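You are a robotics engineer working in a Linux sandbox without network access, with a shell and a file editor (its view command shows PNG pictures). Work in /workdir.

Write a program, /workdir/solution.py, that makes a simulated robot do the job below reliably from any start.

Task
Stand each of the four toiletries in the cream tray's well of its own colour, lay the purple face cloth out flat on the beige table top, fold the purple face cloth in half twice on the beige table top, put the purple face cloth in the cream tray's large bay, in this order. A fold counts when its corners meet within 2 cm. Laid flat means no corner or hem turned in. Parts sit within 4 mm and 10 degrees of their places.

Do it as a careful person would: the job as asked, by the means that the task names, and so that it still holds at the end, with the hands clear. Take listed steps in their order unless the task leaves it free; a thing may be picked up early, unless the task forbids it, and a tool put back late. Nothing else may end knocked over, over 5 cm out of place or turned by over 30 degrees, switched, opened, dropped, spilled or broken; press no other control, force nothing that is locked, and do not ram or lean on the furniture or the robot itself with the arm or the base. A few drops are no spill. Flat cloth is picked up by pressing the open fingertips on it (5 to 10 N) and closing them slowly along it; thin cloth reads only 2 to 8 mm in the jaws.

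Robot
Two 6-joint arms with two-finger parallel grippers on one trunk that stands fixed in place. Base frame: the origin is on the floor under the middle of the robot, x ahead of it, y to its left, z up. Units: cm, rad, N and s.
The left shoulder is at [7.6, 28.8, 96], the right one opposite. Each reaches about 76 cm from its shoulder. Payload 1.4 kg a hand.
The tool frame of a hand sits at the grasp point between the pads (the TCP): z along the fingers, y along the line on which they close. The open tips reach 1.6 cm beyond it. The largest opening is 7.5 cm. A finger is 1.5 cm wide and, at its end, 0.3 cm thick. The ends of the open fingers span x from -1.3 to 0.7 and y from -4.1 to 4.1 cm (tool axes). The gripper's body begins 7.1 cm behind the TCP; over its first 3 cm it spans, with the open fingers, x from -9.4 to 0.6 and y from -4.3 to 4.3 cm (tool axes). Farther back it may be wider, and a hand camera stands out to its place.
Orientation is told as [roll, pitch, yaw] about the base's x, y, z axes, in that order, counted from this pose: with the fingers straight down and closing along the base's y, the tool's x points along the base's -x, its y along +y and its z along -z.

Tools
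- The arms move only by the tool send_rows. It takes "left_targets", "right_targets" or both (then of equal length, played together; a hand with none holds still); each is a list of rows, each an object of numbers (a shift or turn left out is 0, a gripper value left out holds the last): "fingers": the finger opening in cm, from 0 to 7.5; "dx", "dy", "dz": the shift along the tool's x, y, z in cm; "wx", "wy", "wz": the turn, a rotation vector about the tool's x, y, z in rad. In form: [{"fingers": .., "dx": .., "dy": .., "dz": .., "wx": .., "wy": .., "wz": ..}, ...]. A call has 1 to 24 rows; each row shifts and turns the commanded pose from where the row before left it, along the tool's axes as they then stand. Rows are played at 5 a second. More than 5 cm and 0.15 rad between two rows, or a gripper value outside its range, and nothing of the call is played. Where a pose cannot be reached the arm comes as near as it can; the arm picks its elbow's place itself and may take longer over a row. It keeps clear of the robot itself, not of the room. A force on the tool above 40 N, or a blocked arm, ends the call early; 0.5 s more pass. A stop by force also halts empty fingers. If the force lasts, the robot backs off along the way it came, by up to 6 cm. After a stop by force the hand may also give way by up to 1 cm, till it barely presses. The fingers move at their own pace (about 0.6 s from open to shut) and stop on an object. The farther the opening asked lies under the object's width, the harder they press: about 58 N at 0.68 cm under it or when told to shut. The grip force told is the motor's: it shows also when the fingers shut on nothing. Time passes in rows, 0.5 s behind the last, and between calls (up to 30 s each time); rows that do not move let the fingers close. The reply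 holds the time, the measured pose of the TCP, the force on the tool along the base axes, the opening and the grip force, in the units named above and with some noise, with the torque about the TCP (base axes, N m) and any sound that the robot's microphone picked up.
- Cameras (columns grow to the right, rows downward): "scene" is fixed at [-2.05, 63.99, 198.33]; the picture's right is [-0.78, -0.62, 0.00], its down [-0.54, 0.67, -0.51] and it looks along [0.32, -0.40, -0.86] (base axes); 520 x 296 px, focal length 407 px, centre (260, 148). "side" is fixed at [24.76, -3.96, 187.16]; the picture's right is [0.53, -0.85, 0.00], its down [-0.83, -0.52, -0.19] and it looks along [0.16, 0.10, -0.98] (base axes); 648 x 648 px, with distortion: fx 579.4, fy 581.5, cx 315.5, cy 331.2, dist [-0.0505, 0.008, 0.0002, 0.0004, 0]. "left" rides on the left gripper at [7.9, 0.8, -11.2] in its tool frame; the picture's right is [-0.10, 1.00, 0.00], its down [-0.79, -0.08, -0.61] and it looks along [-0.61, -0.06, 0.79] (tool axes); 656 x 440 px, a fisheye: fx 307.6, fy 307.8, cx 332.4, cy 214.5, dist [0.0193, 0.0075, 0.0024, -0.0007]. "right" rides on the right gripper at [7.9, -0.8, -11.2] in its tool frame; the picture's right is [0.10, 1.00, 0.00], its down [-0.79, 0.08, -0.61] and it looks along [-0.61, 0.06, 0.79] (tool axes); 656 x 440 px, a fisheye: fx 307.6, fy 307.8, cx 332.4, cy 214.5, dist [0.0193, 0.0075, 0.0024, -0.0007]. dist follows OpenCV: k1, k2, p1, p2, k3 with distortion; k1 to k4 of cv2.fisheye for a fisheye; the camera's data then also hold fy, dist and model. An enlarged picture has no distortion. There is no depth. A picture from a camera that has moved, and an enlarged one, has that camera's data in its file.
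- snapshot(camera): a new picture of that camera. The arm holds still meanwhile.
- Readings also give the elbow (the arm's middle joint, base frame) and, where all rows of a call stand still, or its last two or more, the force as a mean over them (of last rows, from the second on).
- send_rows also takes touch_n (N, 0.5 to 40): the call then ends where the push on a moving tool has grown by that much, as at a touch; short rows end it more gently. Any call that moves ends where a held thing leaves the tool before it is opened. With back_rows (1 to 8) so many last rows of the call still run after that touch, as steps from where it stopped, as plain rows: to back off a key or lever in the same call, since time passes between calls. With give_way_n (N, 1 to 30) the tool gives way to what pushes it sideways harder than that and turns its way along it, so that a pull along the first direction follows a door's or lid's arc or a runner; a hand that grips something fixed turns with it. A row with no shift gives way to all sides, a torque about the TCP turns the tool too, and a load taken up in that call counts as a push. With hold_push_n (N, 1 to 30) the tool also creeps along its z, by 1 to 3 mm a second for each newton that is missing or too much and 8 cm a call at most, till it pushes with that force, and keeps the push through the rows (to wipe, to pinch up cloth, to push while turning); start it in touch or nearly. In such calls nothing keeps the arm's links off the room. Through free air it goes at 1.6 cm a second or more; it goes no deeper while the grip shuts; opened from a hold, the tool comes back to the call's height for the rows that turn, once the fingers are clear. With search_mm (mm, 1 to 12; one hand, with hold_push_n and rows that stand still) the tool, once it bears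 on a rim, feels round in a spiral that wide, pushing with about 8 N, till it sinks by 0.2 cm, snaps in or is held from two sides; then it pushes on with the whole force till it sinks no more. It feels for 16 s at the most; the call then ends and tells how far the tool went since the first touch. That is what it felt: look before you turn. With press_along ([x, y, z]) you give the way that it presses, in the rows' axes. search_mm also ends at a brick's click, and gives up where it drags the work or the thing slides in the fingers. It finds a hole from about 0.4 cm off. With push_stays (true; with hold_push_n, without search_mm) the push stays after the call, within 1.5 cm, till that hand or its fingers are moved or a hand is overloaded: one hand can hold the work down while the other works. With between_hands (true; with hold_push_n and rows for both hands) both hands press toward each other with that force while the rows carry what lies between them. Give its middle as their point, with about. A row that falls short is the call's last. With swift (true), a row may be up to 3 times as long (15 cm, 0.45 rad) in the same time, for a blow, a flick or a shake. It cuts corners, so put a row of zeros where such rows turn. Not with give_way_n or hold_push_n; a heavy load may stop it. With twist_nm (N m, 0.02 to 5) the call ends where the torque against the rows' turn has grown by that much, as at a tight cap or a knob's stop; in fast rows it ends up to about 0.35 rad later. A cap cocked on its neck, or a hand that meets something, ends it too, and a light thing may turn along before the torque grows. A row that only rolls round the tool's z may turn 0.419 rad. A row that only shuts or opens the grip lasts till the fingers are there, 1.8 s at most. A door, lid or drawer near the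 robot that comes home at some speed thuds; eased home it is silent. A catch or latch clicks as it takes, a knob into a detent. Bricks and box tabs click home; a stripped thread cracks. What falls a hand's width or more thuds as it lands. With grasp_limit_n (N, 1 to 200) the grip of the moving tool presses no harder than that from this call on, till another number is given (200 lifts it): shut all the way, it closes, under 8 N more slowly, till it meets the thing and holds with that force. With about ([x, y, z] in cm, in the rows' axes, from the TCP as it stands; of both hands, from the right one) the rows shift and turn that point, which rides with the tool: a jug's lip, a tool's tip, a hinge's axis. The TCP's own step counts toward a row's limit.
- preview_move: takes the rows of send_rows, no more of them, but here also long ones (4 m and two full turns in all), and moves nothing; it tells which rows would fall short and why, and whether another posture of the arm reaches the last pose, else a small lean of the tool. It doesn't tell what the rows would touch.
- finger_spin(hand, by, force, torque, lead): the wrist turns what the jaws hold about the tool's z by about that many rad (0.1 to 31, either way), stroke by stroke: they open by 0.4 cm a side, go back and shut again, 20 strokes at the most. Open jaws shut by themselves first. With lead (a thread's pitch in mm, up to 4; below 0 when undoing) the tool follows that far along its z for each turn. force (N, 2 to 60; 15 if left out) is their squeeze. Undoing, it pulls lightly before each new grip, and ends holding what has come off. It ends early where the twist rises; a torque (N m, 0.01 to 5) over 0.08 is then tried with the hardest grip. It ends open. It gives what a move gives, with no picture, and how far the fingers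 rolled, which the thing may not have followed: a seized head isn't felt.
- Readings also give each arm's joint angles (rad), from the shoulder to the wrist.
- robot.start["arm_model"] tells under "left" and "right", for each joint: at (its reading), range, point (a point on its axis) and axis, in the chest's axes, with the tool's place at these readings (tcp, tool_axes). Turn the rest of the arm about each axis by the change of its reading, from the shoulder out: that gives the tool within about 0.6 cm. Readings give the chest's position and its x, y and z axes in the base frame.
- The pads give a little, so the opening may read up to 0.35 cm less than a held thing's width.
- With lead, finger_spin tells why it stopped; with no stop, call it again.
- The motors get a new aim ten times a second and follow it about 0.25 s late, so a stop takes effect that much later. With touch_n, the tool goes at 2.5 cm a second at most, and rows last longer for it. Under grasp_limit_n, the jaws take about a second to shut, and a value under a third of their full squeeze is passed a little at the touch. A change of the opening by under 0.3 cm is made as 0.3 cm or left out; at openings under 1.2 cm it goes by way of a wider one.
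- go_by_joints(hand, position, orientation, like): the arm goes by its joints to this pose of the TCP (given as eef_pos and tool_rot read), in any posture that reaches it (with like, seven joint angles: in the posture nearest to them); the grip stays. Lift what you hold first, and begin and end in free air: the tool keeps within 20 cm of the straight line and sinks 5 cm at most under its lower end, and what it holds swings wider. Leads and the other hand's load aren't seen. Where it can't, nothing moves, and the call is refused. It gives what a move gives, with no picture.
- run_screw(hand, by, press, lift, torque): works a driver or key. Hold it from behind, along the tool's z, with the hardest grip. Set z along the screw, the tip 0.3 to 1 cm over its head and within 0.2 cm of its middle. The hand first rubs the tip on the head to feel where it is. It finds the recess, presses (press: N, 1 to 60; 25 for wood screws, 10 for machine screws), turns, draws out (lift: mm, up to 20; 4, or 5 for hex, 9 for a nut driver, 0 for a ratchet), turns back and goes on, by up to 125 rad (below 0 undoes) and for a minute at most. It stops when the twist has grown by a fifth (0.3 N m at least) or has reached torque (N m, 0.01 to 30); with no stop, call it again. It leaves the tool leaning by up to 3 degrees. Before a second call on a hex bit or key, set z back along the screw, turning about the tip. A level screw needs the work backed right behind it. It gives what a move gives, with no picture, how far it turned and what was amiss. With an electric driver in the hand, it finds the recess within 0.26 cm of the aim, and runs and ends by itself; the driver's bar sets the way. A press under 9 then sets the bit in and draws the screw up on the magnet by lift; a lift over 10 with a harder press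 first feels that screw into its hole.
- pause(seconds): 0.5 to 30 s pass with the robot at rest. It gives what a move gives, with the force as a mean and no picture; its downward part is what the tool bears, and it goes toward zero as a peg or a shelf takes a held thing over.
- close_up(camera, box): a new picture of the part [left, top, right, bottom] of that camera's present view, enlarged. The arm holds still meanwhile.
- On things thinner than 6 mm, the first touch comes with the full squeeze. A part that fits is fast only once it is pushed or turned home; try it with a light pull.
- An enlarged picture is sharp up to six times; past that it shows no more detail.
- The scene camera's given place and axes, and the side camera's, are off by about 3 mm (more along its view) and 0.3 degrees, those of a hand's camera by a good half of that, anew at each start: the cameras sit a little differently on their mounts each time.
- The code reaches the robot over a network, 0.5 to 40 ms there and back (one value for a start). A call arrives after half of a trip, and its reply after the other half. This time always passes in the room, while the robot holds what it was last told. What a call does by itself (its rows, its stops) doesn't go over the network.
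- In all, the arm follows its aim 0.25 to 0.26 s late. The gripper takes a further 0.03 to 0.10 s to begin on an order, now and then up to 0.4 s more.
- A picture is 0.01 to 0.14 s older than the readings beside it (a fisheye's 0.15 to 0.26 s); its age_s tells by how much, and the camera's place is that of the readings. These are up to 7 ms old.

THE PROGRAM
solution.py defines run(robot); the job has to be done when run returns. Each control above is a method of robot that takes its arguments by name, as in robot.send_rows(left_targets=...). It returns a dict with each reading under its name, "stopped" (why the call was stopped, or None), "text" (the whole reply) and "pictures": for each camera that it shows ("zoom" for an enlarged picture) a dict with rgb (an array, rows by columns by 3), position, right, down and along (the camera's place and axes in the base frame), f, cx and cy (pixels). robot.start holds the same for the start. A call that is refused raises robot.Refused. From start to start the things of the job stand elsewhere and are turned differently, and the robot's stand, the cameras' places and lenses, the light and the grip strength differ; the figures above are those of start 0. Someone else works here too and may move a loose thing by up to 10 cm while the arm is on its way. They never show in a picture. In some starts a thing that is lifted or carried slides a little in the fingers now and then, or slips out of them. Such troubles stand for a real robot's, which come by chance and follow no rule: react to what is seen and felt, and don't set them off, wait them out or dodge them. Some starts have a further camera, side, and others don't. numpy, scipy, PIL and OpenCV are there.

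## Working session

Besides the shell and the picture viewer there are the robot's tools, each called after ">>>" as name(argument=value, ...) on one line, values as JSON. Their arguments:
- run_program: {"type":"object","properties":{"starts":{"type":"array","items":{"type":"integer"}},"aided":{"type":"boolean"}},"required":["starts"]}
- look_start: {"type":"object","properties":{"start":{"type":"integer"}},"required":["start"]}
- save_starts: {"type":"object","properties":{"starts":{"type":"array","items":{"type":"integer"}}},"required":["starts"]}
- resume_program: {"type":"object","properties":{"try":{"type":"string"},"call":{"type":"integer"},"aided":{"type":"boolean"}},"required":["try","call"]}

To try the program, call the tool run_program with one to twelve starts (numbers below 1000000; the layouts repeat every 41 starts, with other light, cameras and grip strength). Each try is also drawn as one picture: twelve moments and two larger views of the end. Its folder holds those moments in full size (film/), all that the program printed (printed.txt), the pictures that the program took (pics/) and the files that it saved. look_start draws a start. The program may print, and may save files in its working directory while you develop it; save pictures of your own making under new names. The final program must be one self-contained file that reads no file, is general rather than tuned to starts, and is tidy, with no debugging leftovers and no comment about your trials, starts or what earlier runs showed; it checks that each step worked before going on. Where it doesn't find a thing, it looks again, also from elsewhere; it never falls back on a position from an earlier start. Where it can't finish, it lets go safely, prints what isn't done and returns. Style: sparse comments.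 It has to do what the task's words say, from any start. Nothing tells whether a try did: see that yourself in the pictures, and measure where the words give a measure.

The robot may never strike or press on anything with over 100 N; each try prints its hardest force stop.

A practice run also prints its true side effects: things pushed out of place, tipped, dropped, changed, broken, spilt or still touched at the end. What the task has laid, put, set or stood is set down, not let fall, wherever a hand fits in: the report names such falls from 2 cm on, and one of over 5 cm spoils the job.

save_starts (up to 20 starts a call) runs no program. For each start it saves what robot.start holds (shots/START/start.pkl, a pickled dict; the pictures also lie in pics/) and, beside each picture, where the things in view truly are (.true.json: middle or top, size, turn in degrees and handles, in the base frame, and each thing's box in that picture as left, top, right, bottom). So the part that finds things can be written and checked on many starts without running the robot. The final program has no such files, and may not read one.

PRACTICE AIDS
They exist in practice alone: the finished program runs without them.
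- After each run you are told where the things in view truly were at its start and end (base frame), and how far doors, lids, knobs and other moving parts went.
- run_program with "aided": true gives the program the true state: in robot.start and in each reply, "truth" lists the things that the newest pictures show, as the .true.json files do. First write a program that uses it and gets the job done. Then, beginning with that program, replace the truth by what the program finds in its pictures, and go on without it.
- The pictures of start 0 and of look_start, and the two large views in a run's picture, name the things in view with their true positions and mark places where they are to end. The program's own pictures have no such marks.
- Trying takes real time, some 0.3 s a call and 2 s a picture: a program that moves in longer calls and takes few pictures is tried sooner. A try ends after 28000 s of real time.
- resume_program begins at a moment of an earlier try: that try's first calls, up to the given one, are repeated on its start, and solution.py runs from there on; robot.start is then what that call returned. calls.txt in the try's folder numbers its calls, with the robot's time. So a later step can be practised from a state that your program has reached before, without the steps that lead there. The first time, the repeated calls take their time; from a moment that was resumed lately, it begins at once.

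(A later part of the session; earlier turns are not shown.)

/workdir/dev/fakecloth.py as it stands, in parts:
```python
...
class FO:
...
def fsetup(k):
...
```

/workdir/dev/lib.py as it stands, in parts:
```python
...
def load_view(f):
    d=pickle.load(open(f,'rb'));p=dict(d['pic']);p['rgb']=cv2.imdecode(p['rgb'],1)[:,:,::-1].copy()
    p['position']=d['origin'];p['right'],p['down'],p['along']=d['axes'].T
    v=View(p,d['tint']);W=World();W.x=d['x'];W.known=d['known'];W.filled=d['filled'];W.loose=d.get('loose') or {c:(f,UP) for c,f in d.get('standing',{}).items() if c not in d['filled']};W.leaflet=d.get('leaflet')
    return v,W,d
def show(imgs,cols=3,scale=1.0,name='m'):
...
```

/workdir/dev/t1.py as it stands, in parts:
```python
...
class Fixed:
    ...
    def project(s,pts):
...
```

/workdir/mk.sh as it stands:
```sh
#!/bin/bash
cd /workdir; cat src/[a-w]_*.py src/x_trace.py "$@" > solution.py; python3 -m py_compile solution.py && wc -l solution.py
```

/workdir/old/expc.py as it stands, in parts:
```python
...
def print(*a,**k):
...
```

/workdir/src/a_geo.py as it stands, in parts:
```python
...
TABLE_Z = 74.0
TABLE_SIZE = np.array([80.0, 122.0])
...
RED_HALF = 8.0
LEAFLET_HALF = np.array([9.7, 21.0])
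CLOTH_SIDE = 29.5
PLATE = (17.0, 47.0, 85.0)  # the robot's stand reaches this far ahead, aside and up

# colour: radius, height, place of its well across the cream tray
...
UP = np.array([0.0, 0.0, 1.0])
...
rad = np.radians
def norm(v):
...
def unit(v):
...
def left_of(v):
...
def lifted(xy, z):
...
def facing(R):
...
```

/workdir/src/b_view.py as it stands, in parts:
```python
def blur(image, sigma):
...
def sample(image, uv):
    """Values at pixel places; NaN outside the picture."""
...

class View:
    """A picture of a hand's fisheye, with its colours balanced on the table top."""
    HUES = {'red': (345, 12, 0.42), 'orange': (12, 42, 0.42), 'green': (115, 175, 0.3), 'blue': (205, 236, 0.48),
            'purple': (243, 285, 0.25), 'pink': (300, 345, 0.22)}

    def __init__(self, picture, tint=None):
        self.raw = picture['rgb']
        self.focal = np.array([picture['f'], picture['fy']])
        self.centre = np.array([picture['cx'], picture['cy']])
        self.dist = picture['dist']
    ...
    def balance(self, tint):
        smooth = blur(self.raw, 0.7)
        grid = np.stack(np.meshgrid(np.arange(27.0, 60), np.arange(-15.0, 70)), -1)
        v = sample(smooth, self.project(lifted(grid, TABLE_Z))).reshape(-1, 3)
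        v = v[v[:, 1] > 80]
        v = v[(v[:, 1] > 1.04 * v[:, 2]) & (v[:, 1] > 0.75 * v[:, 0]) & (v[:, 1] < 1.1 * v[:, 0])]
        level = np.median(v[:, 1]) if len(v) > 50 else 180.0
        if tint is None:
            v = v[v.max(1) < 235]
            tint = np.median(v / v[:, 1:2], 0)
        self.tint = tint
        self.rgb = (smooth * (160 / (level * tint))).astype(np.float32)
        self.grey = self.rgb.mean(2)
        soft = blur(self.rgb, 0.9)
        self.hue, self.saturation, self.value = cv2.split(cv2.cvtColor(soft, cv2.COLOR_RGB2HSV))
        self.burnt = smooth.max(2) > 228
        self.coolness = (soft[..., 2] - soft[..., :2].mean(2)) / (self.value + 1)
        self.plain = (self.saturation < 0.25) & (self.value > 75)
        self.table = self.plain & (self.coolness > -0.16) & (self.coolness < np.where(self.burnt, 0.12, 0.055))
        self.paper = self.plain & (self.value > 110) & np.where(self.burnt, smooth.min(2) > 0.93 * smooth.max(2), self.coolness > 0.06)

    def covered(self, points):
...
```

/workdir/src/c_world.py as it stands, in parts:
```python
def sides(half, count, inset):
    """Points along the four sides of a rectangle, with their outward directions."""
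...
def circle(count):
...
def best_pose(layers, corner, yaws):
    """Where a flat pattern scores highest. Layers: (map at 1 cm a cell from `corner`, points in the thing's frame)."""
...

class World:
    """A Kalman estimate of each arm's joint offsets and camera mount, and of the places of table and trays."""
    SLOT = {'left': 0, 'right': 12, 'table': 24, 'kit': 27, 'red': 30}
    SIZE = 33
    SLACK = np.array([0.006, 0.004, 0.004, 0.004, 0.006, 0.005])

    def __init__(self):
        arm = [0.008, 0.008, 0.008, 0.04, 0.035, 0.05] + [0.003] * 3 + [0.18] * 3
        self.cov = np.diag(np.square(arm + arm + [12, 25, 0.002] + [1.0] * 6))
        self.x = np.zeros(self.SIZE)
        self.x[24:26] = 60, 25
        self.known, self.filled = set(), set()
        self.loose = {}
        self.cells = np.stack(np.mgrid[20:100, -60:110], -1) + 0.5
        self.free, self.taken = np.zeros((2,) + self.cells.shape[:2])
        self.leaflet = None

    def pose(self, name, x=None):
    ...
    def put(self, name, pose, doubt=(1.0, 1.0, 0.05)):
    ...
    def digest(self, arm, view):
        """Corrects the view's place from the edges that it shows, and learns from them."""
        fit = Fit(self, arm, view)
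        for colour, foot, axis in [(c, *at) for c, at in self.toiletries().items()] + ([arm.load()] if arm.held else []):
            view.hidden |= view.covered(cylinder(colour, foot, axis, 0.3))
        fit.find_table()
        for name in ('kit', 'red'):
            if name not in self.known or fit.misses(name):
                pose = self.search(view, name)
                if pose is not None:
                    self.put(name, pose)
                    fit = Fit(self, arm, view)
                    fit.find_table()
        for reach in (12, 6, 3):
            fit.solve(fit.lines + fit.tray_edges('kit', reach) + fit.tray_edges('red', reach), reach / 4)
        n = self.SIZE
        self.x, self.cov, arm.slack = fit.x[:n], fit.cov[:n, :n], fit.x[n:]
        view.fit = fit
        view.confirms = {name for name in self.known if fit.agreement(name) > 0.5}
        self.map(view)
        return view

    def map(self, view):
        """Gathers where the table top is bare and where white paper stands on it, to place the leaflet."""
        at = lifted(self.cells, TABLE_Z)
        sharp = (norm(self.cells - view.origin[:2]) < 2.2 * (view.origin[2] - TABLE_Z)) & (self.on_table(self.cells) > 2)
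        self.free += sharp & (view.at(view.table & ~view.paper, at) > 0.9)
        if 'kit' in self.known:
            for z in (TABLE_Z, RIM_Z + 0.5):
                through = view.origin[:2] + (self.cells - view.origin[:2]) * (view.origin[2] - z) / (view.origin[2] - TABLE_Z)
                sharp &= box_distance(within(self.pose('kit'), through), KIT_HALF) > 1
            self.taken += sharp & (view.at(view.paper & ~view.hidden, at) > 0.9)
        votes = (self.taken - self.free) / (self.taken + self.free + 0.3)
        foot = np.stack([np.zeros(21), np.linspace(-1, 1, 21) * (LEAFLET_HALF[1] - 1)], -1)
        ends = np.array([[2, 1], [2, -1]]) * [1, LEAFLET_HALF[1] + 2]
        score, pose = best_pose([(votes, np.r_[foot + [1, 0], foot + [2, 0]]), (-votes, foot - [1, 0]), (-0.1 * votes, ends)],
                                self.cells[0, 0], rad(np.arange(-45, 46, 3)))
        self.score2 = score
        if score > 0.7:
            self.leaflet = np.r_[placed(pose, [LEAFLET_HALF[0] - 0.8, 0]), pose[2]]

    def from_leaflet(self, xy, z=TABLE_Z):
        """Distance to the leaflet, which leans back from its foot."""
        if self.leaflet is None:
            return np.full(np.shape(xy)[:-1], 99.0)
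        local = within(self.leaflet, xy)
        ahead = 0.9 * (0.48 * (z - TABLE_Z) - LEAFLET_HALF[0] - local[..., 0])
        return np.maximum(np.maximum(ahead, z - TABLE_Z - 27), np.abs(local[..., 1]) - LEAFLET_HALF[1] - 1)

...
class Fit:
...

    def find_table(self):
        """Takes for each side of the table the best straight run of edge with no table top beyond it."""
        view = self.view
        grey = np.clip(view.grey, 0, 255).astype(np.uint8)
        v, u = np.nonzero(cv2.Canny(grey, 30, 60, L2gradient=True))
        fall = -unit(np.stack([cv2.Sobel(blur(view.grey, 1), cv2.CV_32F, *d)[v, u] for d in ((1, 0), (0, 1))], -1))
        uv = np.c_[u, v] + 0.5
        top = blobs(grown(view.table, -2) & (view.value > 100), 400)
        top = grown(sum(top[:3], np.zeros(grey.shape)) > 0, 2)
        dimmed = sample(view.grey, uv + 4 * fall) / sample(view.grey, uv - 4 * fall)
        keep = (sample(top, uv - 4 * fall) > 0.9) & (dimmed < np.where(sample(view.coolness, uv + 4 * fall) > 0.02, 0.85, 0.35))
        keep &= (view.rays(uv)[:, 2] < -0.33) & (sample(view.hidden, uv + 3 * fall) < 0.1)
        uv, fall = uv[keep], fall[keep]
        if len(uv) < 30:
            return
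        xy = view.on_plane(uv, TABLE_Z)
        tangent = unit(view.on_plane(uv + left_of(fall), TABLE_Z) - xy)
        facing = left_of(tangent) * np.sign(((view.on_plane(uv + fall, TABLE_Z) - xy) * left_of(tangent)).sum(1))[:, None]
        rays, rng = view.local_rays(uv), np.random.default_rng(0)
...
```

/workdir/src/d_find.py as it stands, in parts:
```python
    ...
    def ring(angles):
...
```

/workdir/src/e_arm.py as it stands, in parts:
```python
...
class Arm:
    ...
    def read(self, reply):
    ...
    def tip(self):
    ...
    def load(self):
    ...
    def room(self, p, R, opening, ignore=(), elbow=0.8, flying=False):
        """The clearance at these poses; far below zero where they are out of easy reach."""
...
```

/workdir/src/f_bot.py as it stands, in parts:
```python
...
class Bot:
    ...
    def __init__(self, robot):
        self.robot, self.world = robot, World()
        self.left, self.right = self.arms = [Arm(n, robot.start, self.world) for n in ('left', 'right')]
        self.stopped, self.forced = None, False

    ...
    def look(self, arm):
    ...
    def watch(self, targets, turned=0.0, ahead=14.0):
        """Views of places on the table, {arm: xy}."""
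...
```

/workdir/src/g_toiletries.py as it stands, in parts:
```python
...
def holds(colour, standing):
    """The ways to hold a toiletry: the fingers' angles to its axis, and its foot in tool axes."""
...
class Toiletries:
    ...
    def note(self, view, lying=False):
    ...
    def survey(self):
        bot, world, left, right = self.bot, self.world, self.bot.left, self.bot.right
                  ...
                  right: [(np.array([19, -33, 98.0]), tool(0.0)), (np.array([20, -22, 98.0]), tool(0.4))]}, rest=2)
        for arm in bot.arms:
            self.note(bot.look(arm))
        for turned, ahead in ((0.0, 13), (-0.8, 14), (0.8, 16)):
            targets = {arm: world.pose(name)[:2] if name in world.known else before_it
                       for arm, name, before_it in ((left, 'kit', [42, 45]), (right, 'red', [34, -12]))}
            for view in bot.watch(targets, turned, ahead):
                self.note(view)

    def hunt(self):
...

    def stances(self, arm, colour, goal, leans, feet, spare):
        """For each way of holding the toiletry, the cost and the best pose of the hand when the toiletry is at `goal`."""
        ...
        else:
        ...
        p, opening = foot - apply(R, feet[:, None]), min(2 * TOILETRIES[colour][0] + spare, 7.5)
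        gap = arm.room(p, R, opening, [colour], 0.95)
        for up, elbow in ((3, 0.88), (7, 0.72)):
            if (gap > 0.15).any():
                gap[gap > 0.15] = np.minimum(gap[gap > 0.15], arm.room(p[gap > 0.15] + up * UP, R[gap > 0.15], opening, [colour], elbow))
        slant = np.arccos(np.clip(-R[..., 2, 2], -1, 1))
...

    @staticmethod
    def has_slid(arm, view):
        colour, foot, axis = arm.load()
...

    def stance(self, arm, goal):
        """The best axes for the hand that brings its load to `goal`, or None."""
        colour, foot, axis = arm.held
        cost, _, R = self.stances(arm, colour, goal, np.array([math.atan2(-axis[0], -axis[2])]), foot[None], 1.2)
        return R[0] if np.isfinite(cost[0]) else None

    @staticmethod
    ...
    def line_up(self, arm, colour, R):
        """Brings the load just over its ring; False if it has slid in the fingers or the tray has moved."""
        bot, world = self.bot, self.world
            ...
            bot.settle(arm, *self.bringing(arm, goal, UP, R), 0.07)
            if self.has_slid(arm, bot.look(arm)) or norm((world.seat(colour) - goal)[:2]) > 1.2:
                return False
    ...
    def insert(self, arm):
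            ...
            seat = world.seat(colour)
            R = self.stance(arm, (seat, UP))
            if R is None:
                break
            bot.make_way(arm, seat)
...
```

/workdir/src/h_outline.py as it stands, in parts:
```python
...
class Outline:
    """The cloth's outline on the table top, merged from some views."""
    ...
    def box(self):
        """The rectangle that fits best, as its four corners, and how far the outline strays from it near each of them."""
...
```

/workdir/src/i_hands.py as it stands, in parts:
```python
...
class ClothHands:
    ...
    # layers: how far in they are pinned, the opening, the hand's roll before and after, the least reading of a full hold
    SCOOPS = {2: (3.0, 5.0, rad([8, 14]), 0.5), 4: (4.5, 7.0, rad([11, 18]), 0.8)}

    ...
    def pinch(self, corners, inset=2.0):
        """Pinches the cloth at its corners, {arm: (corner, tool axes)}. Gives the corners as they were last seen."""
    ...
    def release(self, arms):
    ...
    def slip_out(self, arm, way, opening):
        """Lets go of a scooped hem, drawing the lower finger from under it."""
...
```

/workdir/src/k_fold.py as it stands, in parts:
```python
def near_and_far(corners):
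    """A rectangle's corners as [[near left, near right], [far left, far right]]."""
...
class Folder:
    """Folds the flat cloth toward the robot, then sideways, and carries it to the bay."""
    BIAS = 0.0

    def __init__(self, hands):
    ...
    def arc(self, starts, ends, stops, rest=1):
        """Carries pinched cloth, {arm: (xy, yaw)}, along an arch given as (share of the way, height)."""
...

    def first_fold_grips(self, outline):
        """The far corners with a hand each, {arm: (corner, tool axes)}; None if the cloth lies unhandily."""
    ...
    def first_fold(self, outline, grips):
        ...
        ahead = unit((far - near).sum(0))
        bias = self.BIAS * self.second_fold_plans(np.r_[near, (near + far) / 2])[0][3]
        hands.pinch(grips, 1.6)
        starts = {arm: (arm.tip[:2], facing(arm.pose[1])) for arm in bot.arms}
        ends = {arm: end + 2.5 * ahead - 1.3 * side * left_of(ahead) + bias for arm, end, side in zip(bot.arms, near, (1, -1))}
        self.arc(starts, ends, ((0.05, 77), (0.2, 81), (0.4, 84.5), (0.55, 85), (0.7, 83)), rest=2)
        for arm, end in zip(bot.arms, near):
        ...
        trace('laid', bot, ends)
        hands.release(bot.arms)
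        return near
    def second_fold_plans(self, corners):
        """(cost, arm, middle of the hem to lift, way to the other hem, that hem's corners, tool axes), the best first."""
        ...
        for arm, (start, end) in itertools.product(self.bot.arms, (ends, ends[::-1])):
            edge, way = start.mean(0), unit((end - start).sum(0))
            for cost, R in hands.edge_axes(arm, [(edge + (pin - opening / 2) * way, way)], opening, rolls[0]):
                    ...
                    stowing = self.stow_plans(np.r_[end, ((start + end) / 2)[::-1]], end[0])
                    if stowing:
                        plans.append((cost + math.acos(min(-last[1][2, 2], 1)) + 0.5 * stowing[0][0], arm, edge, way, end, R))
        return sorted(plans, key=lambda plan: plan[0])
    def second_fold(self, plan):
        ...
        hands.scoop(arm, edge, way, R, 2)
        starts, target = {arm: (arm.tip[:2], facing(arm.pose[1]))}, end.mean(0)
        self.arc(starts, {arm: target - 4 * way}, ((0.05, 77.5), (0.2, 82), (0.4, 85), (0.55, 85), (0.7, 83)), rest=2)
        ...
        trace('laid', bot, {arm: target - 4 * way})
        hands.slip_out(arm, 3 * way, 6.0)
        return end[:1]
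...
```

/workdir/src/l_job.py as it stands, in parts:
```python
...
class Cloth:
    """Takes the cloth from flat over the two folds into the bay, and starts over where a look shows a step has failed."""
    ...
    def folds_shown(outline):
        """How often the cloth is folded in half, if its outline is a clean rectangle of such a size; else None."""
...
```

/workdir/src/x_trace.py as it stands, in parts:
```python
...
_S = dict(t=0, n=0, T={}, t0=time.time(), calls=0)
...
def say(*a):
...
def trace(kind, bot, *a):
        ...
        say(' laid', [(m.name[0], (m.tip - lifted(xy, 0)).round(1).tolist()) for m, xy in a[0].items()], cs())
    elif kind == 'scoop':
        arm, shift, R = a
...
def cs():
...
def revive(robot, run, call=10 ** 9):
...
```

```bash
cd /workdir; export OMP_NUM_THREADS=1; cat > dev/t2.py <<'E'
exec(open('/workdir/dev/lib.py').read())
for f in sorted(glob.glob('runs/02[3-7]*/o*.pkl')):
    d=pickle.load(open(f,'rb'));T=d['T']
    if not T:continue
    c=np.array(T['own_corners']);D=np.sort([norm(a[:2]-b[:2]) for a,b in itertools.combinations(c,2)])
    if D[1]<4.5: print(f[5:],T['top_z'],T['lies_open'],c.tolist(),np.round(np.sort(cv2.minAreaRect(d['ring'].astype(np.float32))[1]),1))
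print(T)
E
python3 dev/t2.py; ls runs/024_start6 runs/025_start6 | grep -v '^v' | tr '\n' ' '; cat runs/024_start6/log.txt | grep -v send | cut -c1-330 | tail -12
```

```text
023_start6/o01.pkl 78.5 0.27 [[29.2, 16.5, 75.0], [30.3, 17.2, 75.2], [29.9, 14.5, 76.7], [28.8, 17.4, 74.5]] [15.3 17.1]
024_start6/o01.pkl 76.0 0.52 [[28.9, 14.2, 75.4], [28.4, -14.1, 76.0], [27.2, -14.4, 74.6], [28.4, 15.1, 74.5]] [15.9 29.9]
025_start21/o29.pkl 75.8 0.52 [[28.6, 34.1, 75.3], [26.0, 6.0, 74.9], [28.8, 4.9, 74.5], [29.3, 34.1, 74.3]] [16.2 30.7]
025_start21/o31.pkl 78.1 0.29 [[25.9, 7.4, 74.9], [26.1, 6.3, 75.0], [28.9, 5.2, 74.4], [25.4, 10.9, 75.9]] [16.6 16.9]
025_start5/o20.pkl 75.7 0.53 [[27.0, -18.0, 74.7], [29.7, -18.5, 74.3], [27.9, 10.6, 74.4], [25.0, 9.6, 75.0]] [16.9 29.8]
025_start5/o21.pkl 75.7 0.54 [[27.1, -18.1, 74.7], [29.7, -18.5, 74.3], [28.3, 10.8, 74.3], [25.3, 10.3, 75.0]] [16.7 29.8]
025_start5/o22.pkl 76.3 0.53 [[27.0, -17.5, 74.7], [29.7, -17.9, 74.3], [28.5, 11.3, 74.3], [25.5, 10.9, 75.0]] [16.7 29.5]
025_start5/o25.pkl 75.9 0.53 [[28.3, -18.9, 74.9], [29.1, -18.1, 74.3], [27.6, 10.7, 74.3], [24.5, 9.7, 75.0]] [16.5 29.9]
025_start5/o31.pkl 76.4 0.5 [[43.8, -17.6, 75.2], [45.8, -19.7, 74.4], [44.6, 10.0, 74.3], [45.5, 11.9, 74.4]] [16.1 31.5]
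025_start6/o13.pkl 76.1 0.51 [[26.5, 13.5, 74.7], [25.4, -15.0, 74.3], [27.5, -15.4, 74.4], [27.1, 14.0, 74.5]] [16.3 30. ]
025_start6/o15.pkl 77.9 0.28 [[26.7, 13.1, 74.7], [26.0, 13.0, 75.6], [28.5, 10.9, 76.6], [27.3, 13.6, 74.5]] [15.6 16.9]
025_start6/o36.pkl 75.8 0.51 [[28.4, 14.1, 75.3], [25.0, -13.0, 75.1], [27.6, -14.4, 74.3], [28.8, 14.4, 74.4]] [16.6 30. ]
{'name': 'purple face cloth', 'centre': [43.6, -3.5, 74.3], 'corners': [[58.3, -17.8, 74.9], [58.0, 10.9, 74.3], [28.8, 11.6, 74.5], [28.7, -18.3, 74.3]], 'top_z': 75.0, 'own_corners': [[58.3, -17.8, 74.9], [28.7, -18.3, 74.3], [28.8, 11.6, 74.5], [58.0, 10.9, 74.3]], 'lies_open': 1.0}
runs/024_start6: c01_o.png c02_f.png c03_f.png c04_f.png c05_f.png c06_f.png calls.txt film film.png log.txt o01.pkl pics printed.txt solution.py  runs/025_start6: c01_o.png c02_n.png c03_o.png c04_n.png c05_o.png c06_n.png c07_n.png c08_o.png c09_n.png c10_n.png c11_u.png c12_u.png c13_o.png c14_u.png c15_o.png c16_n.png c17_o.png c18_n.png c19_n.png c20_o.png c21_n.png c22_n.png c23_n.png c24_o.png c25_n.png c26_n.png c27_o.png c28_n.png c29_n.png c30_n.png c31_o.png c32_n.png c33_n.png c34_u.png c35_u.png c36_o.png c37_u.png calls.txt film film.png log.txt o01.pkl o03.pkl o05.pkl o08.pkl o13.pkl o15.pkl o17.pkl o20.pkl o24.pkl o27.pkl o31.pkl o36.pkl pics printed.txt solution.py 314.8 pressed [[3.04, 0.7], [-1.9, -0.03]] [ 2.5 -1.1 10.2] [[28.9, 14.2, 75.4], [28.4, -14.1, 76.0], [27.2, -14.4, 74.6], [28.3, 15.1, 74.5]]
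314.8  look 4 left [] set() kit [43.04 37.5   4.9 ] red [ 36.98 -28.64  -0.  ] sl [-0.1 -0.  -0.  -0.   0.  -0. ] real 27
316.2 scooped 2.52 [[2.32, 0.41], [-0.16, -0.04]] [ 1.5  1.8 10.1] [[29.1, 15.4, 75.3], [28.5, -13.1, 75.8], [27.4, -13.6, 74.6], [28.7, 16.2, 74.5]]
316.2  look 5 left [] {'kit'} kit [43.02 37.47  4.9 ] red [ 36.97 -28.64  -0.  ] sl [-0.2 -0.1 -0.   0.   0.1 -0.1] real 34
317.8 scooped 0.78 [[3.27, 0.35], [2.52, 0.15]] [-1.31  3.29 11.43] [[30.1, 15.1, 75.9], [28.5, -13.1, 75.8], [27.4, -13.6, 74.6], [30.1, 15.7, 74.4]]
317.8  look 6 left [] {'kit'} kit [43.01 37.49  4.9 ] red [ 36.94 -28.66  -0.  ] sl [-0.1  0.1 -0.  -0.   0.3  0. ] real 44
321.1 [[29.9, 2.5, 87.2], [28.6, -13.2, 75.9], [27.4, -13.6, 74.6], [31.3, 4.7, 85.7]]
323.2 [[28.5, -10.5, 79.5], [28.4, -13.4, 75.8], [27.3, -13.9, 74.5], [29.1, -9.9, 79.4]]
323.2 tips [ 35.31 -10.73  77.13] [ 35.33 -10.79]
323.2  look 7 left [45] set() kit [43.02 37.49  4.9 ] red [ 36.93 -28.65  -0.  ] sl [-0.1  0.2  0.1  0.   0.3 -0.1] real 70
325.4 [[28.0, -15.3, 76.1], [27.9, -15.0, 75.5], [26.9, -15.3, 74.4], [28.0, -14.2, 76.5]]
325.4  look 8 left [42] {'red'} kit [43.03 37.49  4.9 ] red [ 36.93 -28.65  -0.  ] sl [-0.   0.2  0.1  0.   0.3 -0.1] real 82
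```

```bash
cd /workdir; export OMP_NUM_THREADS=1; cat > dev/t2.py <<'E'
exec(open('/workdir/dev/lib.py').read())
ims=[]
for run,k in (('025_start6',15),('025_start21',31)):
    d=pickle.load(open('runs/%s/o%02d.pkl'%(run,k),'rb'));C=np.array(d['T']['own_corners'])
    for n in [d['views'][0]-1]+d['views'][:2]:
        v,W,e=load_view('runs/%s/v%03d.pkl'%(run,n));c=np.array(e['T']['purple face cloth']['own_corners'])
        uv=v.project(lifted(d['centre'],75)).astype(int) if n in d['views'] else np.array([328,220]);s=110 if n in d['views'] else 220
        im=np.pad(v.raw,((300,300),(300,300),(0,0)))[uv[1]+300-s:uv[1]+300+s,uv[0]+300-s:uv[0]+300+s];im=cv2.resize(im,(480,480),interpolation=cv2.INTER_CUBIC)
        for p in (v.project(c)-uv+s)*240/s: cv2.circle(im,tuple(p.astype(int).tolist()),2,(255,255,0),-1)
        ims.append(im)
show(ims,3)
E
python3 dev/t2.py
```

```text
(no output)
```

View /workdir/view/m.png

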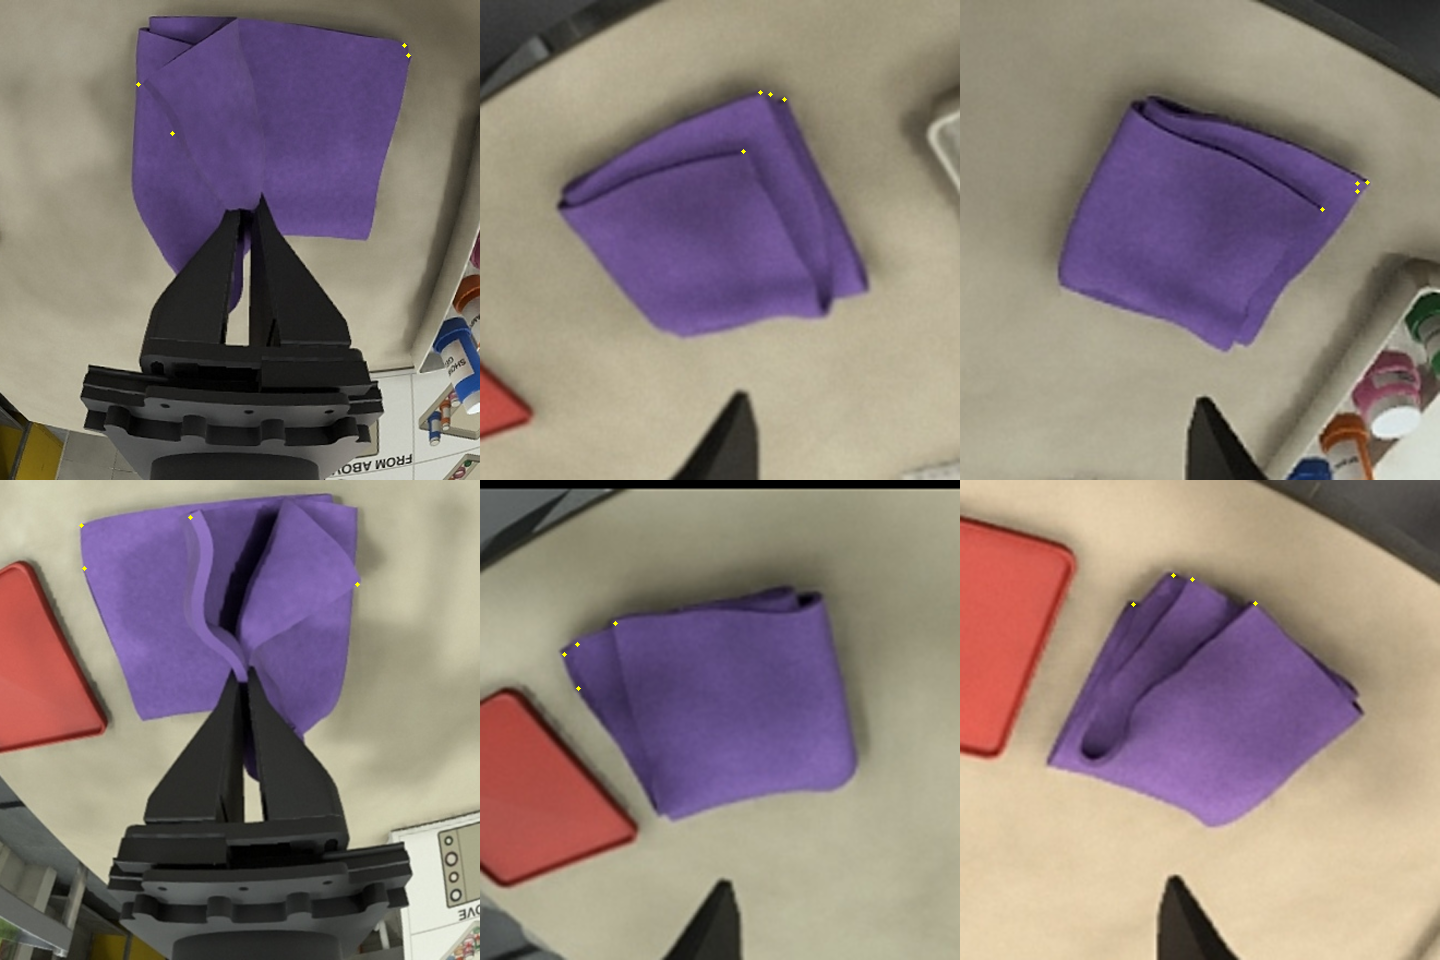

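```bash
cd /workdir; export OMP_NUM_THREADS=1; mkdir -p old/src_ctx6; cp src/*.py old/src_ctx6/; python3 - <<'E'
import re
def sub(f,a,b,n=1):
    s=open(f).read();assert a in s,(f,a);open(f,'w').write(s.replace(a,b,n))
f='src/b_view.py'
sub(f,'''class View:
''','''class FixedView:
    """A picture of a camera that stands in the room."""

    def __init__(self, picture):
        self.raw, self.picture = picture['rgb'], picture
        self.hidden = np.zeros(self.raw.shape[:2], bool)

    def at(self, image, points):
        p = self.picture
        d = (points - p['position']) @ np.array([p[k] for k in ('right', 'down', 'along')]).T
        a = d[..., :2] / np.maximum(d[..., 2:], 1)
        bend = 1 + p.get('dist', [0])[0] * np.minimum(norm(a), 1)[..., None] ** 2
        return sample(image, [p['cx'], p['cy']] + p['f'] * a * bend)


class View:
''')
sub(f,'''        self.burnt = smooth.max(2) > 228
''','')
sub(f,"np.where(self.burnt, 0.12, 0.055))","np.where(smooth.max(2) > 228, 0.12, 0.055))")
sub(f,'''        self.paper = self.plain & (self.value > 110) & np.where(self.burnt, smooth.min(2) > 0.93 * smooth.max(2), self.coolness > 0.06)
''','')
f='src/c_world.py'
s=open(f).read()
a=s.index('    def map(self, view):');b=s.index('    def from_leaflet(')
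s=s[:a]+s[b:]
s=s.replace("        self.map(view)\n","")
s=s.replace('''        self.cells = np.stack(np.mgrid[20:100, -60:110], -1) + 0.5
        self.free, self.taken = np.zeros((2,) + self.cells.shape[:2])
''','')
s=s.replace("def __init__(self):\n        arm = [","def __init__(self, table):\n        arm = [").replace("[12, 25, 0.002]","[2.5, 2.5, 0.002]").replace("self.x[24:26] = 60, 25","self.x[24:26] = table")
s=s.replace("0.85, 0.35))","0.85, 0.5))")
s=s.replace('''class World:
''','''def find_table(views):
    """The table's middle: where a bright, warm rectangle of its size ends on all sides."""
    xy, total = np.stack(np.mgrid[-5:130:0.5, -75:135:0.5], -1), 0
    size = (2 * TABLE_SIZE).astype(int)
    for view, axis, sign in itertools.product(views, (0, 1), (-1, 1)):
        warmth = np.log(np.maximum(view.at(view.raw, lifted(xy, TABLE_Z)) @ [1, 0.5, -1], 0) + 15)
        fall = np.nan_to_num(np.clip(np.roll(warmth, 2 * sign, axis) - np.roll(warmth, -2 * sign, axis), -0.6, 0.9))
        fall = ndimage.uniform_filter1d(fall, size[1 - axis], 1 - axis, mode='constant')
        total = total + np.roll(fall, -sign * size[axis] // 2, axis)
    total = np.where((np.abs(xy - [60, 30]) < [14, 30]).all(-1), blur(total, 1.0), -9)
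    return xy[np.unravel_index(total.argmax(), total.shape)]


def find_leaflet(views, table):
    """The pose of the leaflet on the table's far half, from the outline and the print of its sloping face."""
    xy = table[:2] + np.stack(np.mgrid[-8:40:0.5, -62:62:0.5], -1)
    heights, steps = [0, 3, 8, 13, 18, 23, LEAFLET_HEIGHT], []
    for view in views:
        light = np.log(blur(view.raw, 0.7) + 8)
        shades = np.where(view.hidden[..., None], np.nan, np.dstack([light.mean(2), 2.5 * (light[..., 2] - light[..., 0])]))
        cuts = np.array([view.at(shades, lifted(xy, TABLE_Z + h)) for h in heights])
        steps.append([np.tanh(norm(np.roll(cuts, 1, axis) - np.roll(cuts, -1, axis)) / 0.12) for axis in (1, 2)])
    steps, (depth, width) = np.nansum(steps, 0) / (np.isfinite(steps).sum(0) + 0.3), LEAFLET_HALF
    behind = (xy[..., 0] > table[0] + 8) & (np.abs(xy[..., 1] - table[1]) < 38)
    layers = [(9.0 * behind, np.zeros((1, 2)))]
    for h, ahead, aside in zip(heights, *steps):
        row = np.c_[np.full(21, LEAFLET_SLOPE * h - depth), np.linspace(-1, 1, 21) * width]
        if h == 0:
            layers += [(1.5 * np.maximum(ahead - aside, 0), row), (-0.5 * (ahead + aside), row - [2, 0])]
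        elif h == LEAFLET_HEIGHT:
            layers += [(np.maximum(ahead - aside, 0), row)]
        else:
            layers += [(0.5 * aside, row[::20]), (-0.15 * (ahead + aside), row[::20] * [1, 1.1]), (0.25 * blur(ahead + aside, 3), row[1:-1])]
    return best_pose([(blur(m, 1.0)[::2, ::2], points) for m, points in layers], xy[0, 0], rad(np.arange(-30, 31, 2)))[1]


class World:
''')
s=s.replace("0.9 * (0.48 * (z","0.9 * (LEAFLET_SLOPE * (z").replace("z - TABLE_Z - 27)","z - TABLE_Z - LEAFLET_HEIGHT - 0.5)")
s=s.replace("fit.find_table()","fit.table_edges()").replace("    def find_table(self):","    def table_edges(self):")
open(f,'w').write(s)
sub('src/a_geo.py',"LEAFLET_HALF = np.array([9.7, 21.0])\n","LEAFLET_HALF = np.array([9.7, 21.0])\nLEAFLET_HEIGHT = 26.5\nLEAFLET_SLOPE = 0.48\n")
f='src/f_bot.py'
sub(f,"        self.robot, self.world = robot, World()\n","""        pictures = robot.start['pictures']
        self.room_views = [FixedView(pictures[name]) for name in ('scene', 'side') if name in pictures]
        self.robot, self.world = robot, World(find_table(self.room_views))
""")
f='src/g_toiletries.py'
sub(f,'''        for arm in bot.arms:
            self.note(bot.look(arm))
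        for turned''','''        views = [bot.look(arm) for arm in bot.arms]
        for turned''')
sub(f,'''            for view in bot.watch(targets, turned, ahead):
                self.note(view)
''','''            views += bot.watch(targets, turned, ahead)
        world.leaflet = find_leaflet(views + bot.room_views[:1], world.pose('table'))
        for view in views:
            self.note(view)
''')
s=open(f).read();a=s.index("    @staticmethod\n    def has_slid");b=s.index("    def stance(self");open(f,'w').write(s[:a]+s[b:])
sub(f,"            if self.has_slid(arm, bot.look(arm)) or norm(","            bot.look(arm)\n            if not arm.holds() or norm(")
sub(f,"False if it has slid in the fingers or","False if it has left the fingers or")
sub(f,'''            R = self.stance(arm, (seat, UP))
            if R is None:
''','''            R = self.stance(arm, (seat, UP))
            if R is None:
''')
sub(f,"def stances(self, arm, colour, goal, leans, feet, spare):","def stances(self, arm, colour, goal, leans, feet, spare, stretch=0.0):")
sub(f,"[colour], 0.95)","[colour], 0.95 - stretch)")
sub(f,"[colour], elbow))","[colour], elbow - stretch))")
sub(f,'''        cost, _, R = self.stances(arm, colour, goal, np.array([math.atan2(-axis[0], -axis[2])]), foot[None], 1.2)
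        return R[0] if np.isfinite(cost[0]) else None
''','''        for stretch in (0.0, 0.2):
            cost, _, R = self.stances(arm, colour, goal, np.array([math.atan2(-axis[0], -axis[2])]), foot[None], 1.2, stretch)
            if np.isfinite(cost[0]):
                return R[0]
        return None
''')
sub('dev/lib.py','W=World();','W=World([60,25]);')
E
cat > dev/t2.py <<'E'
exec(open('/workdir/dev/lib.py').read())
L=pickle.load(open('dev/layouts.pkl','rb'));E=[]
for s in range(60):
    P=pickle.load(open('shots/%d/start.pkl'%s,'rb'))['pictures']
    E.append(np.r_[find_table([FixedView(P['scene']),FixedView(P['side'])])-L[s%41]['table'][:2]])
print(np.abs(E).max(0),np.std(E,0))
for run in sorted(glob.glob('runs/01[67]*')+glob.glob('runs/025*')):
    fs=sorted(glob.glob(run+'/v*.pkl'))[:8];s=int(run.split('start')[1]);l=L[s%41]
    P=pickle.load(open('shots/%d/start.pkl'%s,'rb'))['pictures'];V=[load_view(f)[0] for f in fs];t=time.time()
    print((find_leaflet(V+[FixedView(P['scene'])],np.array(l['table']))*[1,1,57.3]-l['leaf']).round().tolist(),end=' ')
print(time.time()-t)
E
python3 dev/t2.py; cat dev/fakecloth.py; grep -n "World(" dev/*.py
```

```text
[4.5 0.5] [0.79 0.35]
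[1.0, 0.0, 2.0] [-0.0, 0.0, -2.0] [-0.0, 0.0, -1.0] [0.0, 1.0, 1.0] [-0.0, 0.0, -1.0] [-0.0, 0.0, -1.0] [0.0, 0.0, 2.0] [-0.0, -1.0, 2.0] [0.0, 0.0, 4.0] [-0.0, 0.0, -1.0] [-0.0, 0.0, 2.0] [2.0, 1.0, 1.0] [-0.0, 1.0, 1.0] [-0.0, 1.0, 0.0] [0.0, 1.0, 1.0] [-0.0, 0.0, -1.0] 0.4778623580932617
src=open('/workdir/dev/fake.py').read().split("if __name__")
exec(src[0])
RealOutline=Outline
class FO:
    found=True
    def __init__(s,P):
        P=np.array(P,float);s.ring=np.concatenate([np.linspace(a,b,int(norm(b-a)/.2),endpoint=False) for a,b in zip(P,np.roll(P,-1,0))]);s.seen=np.ones(len(s.ring),bool);s.centre=P.mean(0);s.area=cv2.contourArea(P.astype(np.float32))
        s.corners=[Corner(s.ring,s.seen,norm(s.ring-p).argmin(),.2) for p in P]
    nearest=Outline.nearest;box=Outline.box
def fsetup(k):
    rb,bot,l=setup(k);W=bot.world;W.loose={};W.filled=set(TOILETRIES)
    bot.look=lambda a:V
    send=bot.send
    def s2(rows,**k):
        for r in rows.values():
            for x in r:
                if x.get('fingers')==0:x['fingers']=1.0
        return send(rows,**k)
    bot.send=s2
    bot.play({bot.left:[(np.array([26,36,98.]),tool(0.))],bot.right:[(np.array([20,-30,98.]),tool(0.))]})
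    return rb,bot,l
hem_shift=lambda *a:0.0
if __name__=='__main__':
  for k in map(int,sys.argv[1:]) if sys.argv[1:] else range(41):
    rb,bot,l=fsetup(k);W=bot.world;C=np.array(l['cloth'])[:,:2];cl=Cloth(bot,C.mean(0));t0=time.time()
    out=['%.1f'%best_place(bot,W.pose('red'))[0]]
    def wrapm(obj,name,tag):
        f=getattr(obj,name)
        def g(*a):
            out.append(tag(*a));return f(*a)
        setattr(obj,name,g)
    lean=lambda R:'%d'%np.degrees(np.arccos(min(1,-R[2,2])))
    wrapm(cl.tray,'slide',lambda g:'slide%+d'%(g[1]-W.pose('red')[1]))
    wrapm(cl.flattener,'spread',lambda *a:'spread');wrapm(cl.flattener,'draw_over',lambda *a:'draw'+'H'*a[2])
    wrapm(cl.folder,'first_fold',lambda o,g:'F1(%s)'%','.join(lean(R) for _,R in g.values()))
    wrapm(cl.folder,'second_fold',lambda p:'F2(%s%s%+d)'%(p[1].name[0],lean(p[5]),p[3][1].round()))
    wrapm(cl.folder,'stow',lambda p:'stow(%s%s in%d body%d q%d c%.1f)'%(p[1].name[0],lean(p[4]),np.degrees(bearing(p[3])),np.degrees(bearing(p[6])),np.degrees(wrap(bearing(p[6])-W.pose('kit')[2])),p[0]))
    try:cl.tray.make_room()
    except Trouble as e:out.append('TROUBLE '+str(e))
    cl.cleared=3
    room,p=best_place(bot,W.pose('red'));out.append('%.1f'%room);h=14.75
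    sq=np.array([[-1,-1],[1,-1],[1,1],[-1,1]])
    def shapes():
        yield [C[3],C[2],C[1],C[0]+[0,6]]
        yield np.array([[2,14],[-1,-14],[16,-14],[20,0]])+p
        yield np.array([[-1,-1],[1,-1],[1,.8],[-.5,1]])*h+p
        yield sq*h+p
        yield sq*[7.6,h]+p-[7.1,0]
        yield sq*7.8+p-[7.1,0]+[0,7*np.sign(cl.open_corners[0][1]-p[1])]
        yield sq*7.8+placed(W.pose('kit'),[BAY_X,0])
    for P in shapes():
        o=FO(P);Outline=lambda *a,**k:o
        try:
            cl.centre=o.centre
            if cl.step():out.append('DONE')
        except Trouble as e:out.append('TROUBLE '+str(e))
    try:
        for _ in range(2):cl.tray.put_back()
        bot.park(*bot.arms)
    except Trouble as e:out.append('TROUBLE '+str(e))
    print(k,p,*out,round(rb.t),'%.0fs'%(time.time()-t0),flush=True)
dev/bot.py:11:    L=pickle.load(open(f,'rb'));W=World();W.x=x;W.known=known
dev/cal.py:12:    L=pickle.load(open(f,'rb'));W=World();s=L['start'];T={t['name']:t for t in s['truth']};T.update(L.get('T',{}));A={n:Arm(n,s,W) for n in('left','right')};ims=[];out=[];t0=time.time()
dev/fake.py:10:        s.start,s.T=load_start(k);s.r=dict(s.start);s.r['stopped']=None;s.A={n:Arm(n,s.start,World()) for n in('left','right')};s.t=0;s.n=0
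dev/glob0.py:4:    L=pickle.load(open(f,'rb'));W=World();s=L['start'];T={t['name']:t for t in s['truth']};T.update(L.get('T',{}));A={n:Arm(n,s,W) for n in('left','right')}
dev/glob1.py:11:    W=World();W.x[24:]=d['truth'];A={n:Arm(n,d['start'],W) for n in('left','right')};rows=[]
dev/glob1.py:32:    P0=np.diag(World().cov).copy();P0[24:]=np.square([.02,.02,1e-4,.03,.03,.005,.03,.03,.005]);Hg=np.diag([1e-2 if n in use else 1e8 for n in names]);gg=np.zeros(NG);cost=0;ld=0
dev/glob2.py:12:    W=World();W.x[24:]=d['truth'];a=Arm(arm,d['start'],W);rows=[];k=W.SLOT[arm]
dev/glob3.py:12:    W=World();W.x[24:]=d['truth'];a=Arm(arm,d['start'],W);rows=[];k=W.SLOT[arm]
dev/lib.py:11:    v=View(p,d['tint']);W=World([60,25]);W.x=d['x'];W.known=d['known'];W.filled=d['filled'];W.loose=d.get('loose') or {c:(f,UP) for c,f in d.get('standing',{}).items() if c not in d['filled']};W.leaflet=d.get('leaflet')
```

```bash
cd /workdir; export OMP_NUM_THREADS=1; sed -i 's/World())/World([60,25]))/' dev/fake.py; cat dev/fake.py; cat > dev/t2.py <<'E'
exec(open('/workdir/dev/fakecloth.py').read().split("if __name__=='__main__':\n  for")[0])
rb,bot,l=fsetup(5);cl=Cloth(bot,None);F=cl.folder;bot.world.put('red',np.array([31,-33,0.]))
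P=np.array([[57.7, -17.2], [28.5, -18.3], [26.9, 10.1], [55.7, 12.5]])
for dx in (-3,-2,-1,0,1,2,4,6):
    Q=P+[dx,0];o=FO(Q);near,far=near_and_far(Q)
    print(dx,F.first_fold_grips(o) is not None,[(round(p[0],2),p[1].name,p[3].round()) for p in F.second_fold_plans(np.r_[near,(near+far)/2])])
E
python3 dev/t2.py
```

```text
# kinematic stand-in: no pictures, world from a saved layout; for testing the planners
exec(open('/workdir/dev/lib.py').read())
def trace(*a):pass
LL=pickle.load(open('/workdir/dev/layouts.pkl','rb'))
N=dict(blue='shower gel bottle',orange='shampoo bottle',pink='hand cream jar',green='deodorant stick')
from cam0 import load as load_start
class Fake:
    class Refused(Exception):pass
    def __init__(s,k):
        s.start,s.T=load_start(k);s.r=dict(s.start);s.r['stopped']=None;s.A={n:Arm(n,s.start,World([60,25])) for n in('left','right')};s.t=0;s.n=0
    def send_rows(s,**k):
        for n,a in s.A.items():
            rows=k.get(n+'_targets')
            if not rows:continue
            assert len(rows)<=24
            a.read(s.r);p,R=a.read_p,a.read_R
            for r in rows:
                d=np.array([r.get(x,0.) for x in('dx','dy','dz')]);w=np.array([r.get(x,0.) for x in('wx','wy','wz')]);assert norm(d)<=5 and norm(w)<=.15
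                p=p+R@d;R=R@turn(w)
                if 'fingers' in r:s.r[n+'_opening']=r['fingers']
            q,m=a.kin.inverse(p,R);assert m>-.02,(n,p,m)
            s.r[n+'_eef_pos']=p;s.r[n+'_tool_rot']=Rotation.from_matrix(R@DOWN).as_euler('xyz');s.r[n+'_joint angles']=np.insert(q,2,0);L=len(rows)
        s.t+=L*.2+.5;s.n+=1;return s.r
def setup(k):
    rb=Fake(k);bot=Bot(rb);W=bot.world;l=LL[k%41];W.put('table',[*l['table'][:2],0]);W.put('kit',[*l['tray'][:2],rad(l['tray'][2])]);W.put('red',[*l['red'][:2],rad(l['red'][2])])
    W.leaflet=np.r_[l['leaf'][:2],rad(l['leaf'][2])];red=W.pose('red')
    for c,o in zip(('blue','orange','pink','green'),((4,4),(-4,4),(-4,-4),(4,-4))): W.loose[c]=lifted(placed(red,o),74.4),UP
    play=bot.play
    def unpressed(*a,**k):k['press']=False;return play(*a,**k)
    bot.play=unpressed
    return rb,bot,l
class V:confirms={'kit','red'}
if __name__=='__main__':
  for k in map(int,sys.argv[1:]) if sys.argv[1:] else range(41):
    rb,bot,l=setup(k);W=bot.world;job=Toiletries(bot);job.note=lambda v:None;bot.look=lambda a:V;job.measure=lambda *a:None;job.has_slid=lambda *a:False;t0=time.time()
    C=np.array(l['cloth'])[:,:2];job.cloth=np.array([a+(b-a)*t for a in C for b in C for t in(0,.25,.5)])
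    find_toiletry=lambda v,c,w,f,r,ly:w.loose[c];is_seated=lambda *a:True
    g0=bot.grip
    def grip(arms,o,rest=1):
        g0(arms,o,rest)
        if rest==3: arms[0].opening=rb.r[arms[0].name+'_opening']=(o+.9)/CAP_SHARE-.1
    bot.grip=grip;out=[]
    def trace(kind,b,*a):
        if kind=='carry':out.append(a[0][0]+a[1][0].upper()+'%d'%a[4]+('' if norm(a[2]-W.seat(a[0]))<1 else str(a[2][:2].astype(int))))
        if kind=='trouble':out.append('TROUBLE '+str(a[0]))
    try:
        job.survey()
        for _ in range(10):
            if job.step():break
        bot.park(*bot.arms)
    except Trouble as e: out.append('TROUBLE '+str(e))
    print(k,' '.join(out),round(rb.t),rb.n,'%.0fs'%(time.time()-t0),flush=True)
-3 False [(np.float64(0.72), 'right', array([-0.,  1.]))]
-2 True [(np.float64(0.84), 'right', array([-0.,  1.])), (np.float64(1.45), 'left', array([ 0., -1.]))]
-1 True [(np.float64(0.72), 'right', array([-0.,  1.])), (np.float64(2.01), 'left', array([ 0., -1.]))]
0 False []
1 False []
2 True [(np.float64(1.92), 'left', array([ 0., -1.]))]
4 False []
6 False []
```

```bash
cd /workdir; export OMP_NUM_THREADS=1; cat >> src/h_outline.py <<'E'


def lower_length(view, corner, way, along, radius):
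    """How far a fold of this radius lies from the lower layer's hem, beside that hem's corner; None if the view hides either."""
    close = Outline([view], corner + 7 * (way + along), 22)
    if not close.found:
        return None
    u, v = (close.ring - corner) @ way, (close.ring - corner) @ along
    straight = close.seen & (np.abs(np.roll(u, 4) - np.roll(u, -4)) < 0.6) & (v > 0.5) & (v < 8)
    hem, fold = u[straight & (np.abs(u) < 3.5)], u[straight & (np.abs(u - 16) < 6)]
    view.dbg = close.ring[straight]
    if min(len(hem), len(fold)) < 6:
        return None
    slope = (np.median(fold) - (view.origin[:2] - corner) @ way) / (view.origin[2] - TABLE_Z)
    return np.median(fold) - slope * (radius - 0.3) - radius * (math.hypot(1, slope) - 1) - np.median(hem)
E
python3 - <<'E'
def sub(f,a,b,n=1):
    s=open(f).read();assert a in s,(f,a);open(f,'w').write(s.replace(a,b,n))
f='src/k_fold.py'
s=open(f).read()
a=s.index("    def first_fold_grips");s=s[:a]+'''    def lay_over(self, ends, corners, way, layers):
        """Carries the held hem over to `ends` in an arch, and comes again till the fold lies midway.
        `corners` gives each hand a corner of the lower hem and the way along that hem."""
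        radius, goal, low = self.FOLDS[layers]
        starts = {arm: (arm.tip[:2], facing(arm.pose[1])) for arm in ends}
        arch = [(0.05, 77.2), (0.2, 81.5), (0.4, 85), (0.55, 85), (0.7, 83), (0.85, 79.8), (0.95, low + 1.1), (1, low)]
        for attempt in range(4):
            self.arc(starts, ends, arch, rest=2)
            lengths = {arm: lower_length(self.bot.look(arm), *corners[arm][:1], way, corners[arm][1], radius) for arm in ends}
            excess = {arm: 0.0 if length is None else length - goal for arm, length in lengths.items()}
            trace('lower', self.bot, lengths, {arm: (arm.tip[:2] - corners[arm][0]) @ way for arm in ends})
            if max(map(abs, excess.values())) < 0.25:
                break
            ends = {arm: end - np.clip(2 * excess[arm], -3, 3) * way for arm, end in ends.items()}
            arch = [(0.85, 81), (0.6, 84.5), (0.35, 84), (0.55, 85)] if min(excess.values()) < -0.25 else [(0.85, 80)]
            arch += [(0.7, 83), (0.85, 79.8), (0.95, low + 1.1), (1, low)][2 * (len(arch) == 1):]

'''+s[a:]
s=s.replace("    BIAS = 0.0\n","    # layers: the radius of the fold, its distance from the lower hem when the hems meet, the fingertips' last height\n    FOLDS = {1: (1.0, 14.7, 76.0), 2: (1.9, 15.4, 76.8)}\n    SHORT, GRIP = 6.0, 4.5\n")
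a=s.index("        bias = self.BIAS");b=s.index("        hands.release(bot.arms)")
s=s[:a]+'''        hands.pinch(grips, 1.6)
        corners = {arm: (corner, -side * left_of(ahead)) for arm, corner, side in zip(bot.arms, near, (1, -1))}
        self.lay_over({arm: corner + self.SHORT * ahead + 1.2 * along for arm, (corner, along) in corners.items()}, corners, ahead, 1)
'''+s[b:]
s=s.replace("edge, way = start.mean(0), unit((end - start).sum(0))","edge, way = start[0] + self.GRIP * unit(start[1] - start[0]), unit((end - start).sum(0))")
a=s.index("        starts, target = {arm: (arm.tip");b=s.index("        hands.slip_out(arm, 3 * way")
s=s[:a]+'''        along = unit(end[1] - end[0])
        self.lay_over({arm: end[0] + self.GRIP * along - 5 * way}, {arm: (end[0], along)}, -way, 2)
'''+s[b:]
s=s.replace("                    if stowing:\n                        plans.append((cost + math.acos(min(-last[1][2, 2], 1)) + 0.5 * stowing[0][0], arm,","                    plans.append((cost + math.acos(min(-last[1][2, 2], 1)) + (0.5 * stowing[0][0] if stowing else 3), arm,")
open(f,'w').write(s)
sub('src/x_trace.py',"    elif kind == 'scoop':","""    elif kind == 'lower':
        say(' LOWER', _S['calls'], [(m.name[0], l and round(float(l), 2), round(float(a[1][m]), 1), m.opening) for m, l in a[0].items()], 'view', _S['n'], cs())
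    elif kind == 'scoop':""")
sub('src/i_hands.py',"rad([8, 14]), 0.5)","rad([8, 14]), 0.35)")
open('src/x_trace.py','a').write('''

def spread4():
    c = corners()[:, :2]
    D = np.sort([norm(a - b) for a, b in itertools.combinations(c, 2)])
    return D.round(1).tolist()


def variant():
    import os
    for k in range(1000):
        try:
            os.mkdir('/workdir/view/lock%d' % k)
            return k
        except FileExistsError:
            pass
''')
E
cat > src/y_lab.py <<'E'


def run(robot):
    bot = revive(robot, '025_start5', 260); L, Rr = bot.arms
    cloth = Cloth(bot, np.array([43.5, -3.5])); hands, folder = cloth.hands, cloth.folder
    o = cloth.look(); grips = folder.first_fold_grips(o)
    folder.first_fold(o, grips); say('F1', _S['calls'], cs())
    cloth.centre = cloth.centre - [7, 0]
    o = cloth.look(); cloth.folds_shown(o)
    plans = folder.second_fold_plans(o.box()[0]); say([(p[0], p[1].name) for p in plans])
    folder.second_fold(plans[0]); say('F2', _S['calls'], cs(), spread4())
    cloth.centre = cloth.centre + 7 * plans[0][3]
    o = cloth.look(); cloth.folds_shown(o)
E
./mk.sh src/y_lab.py
```

```text
2359 solution.py
```

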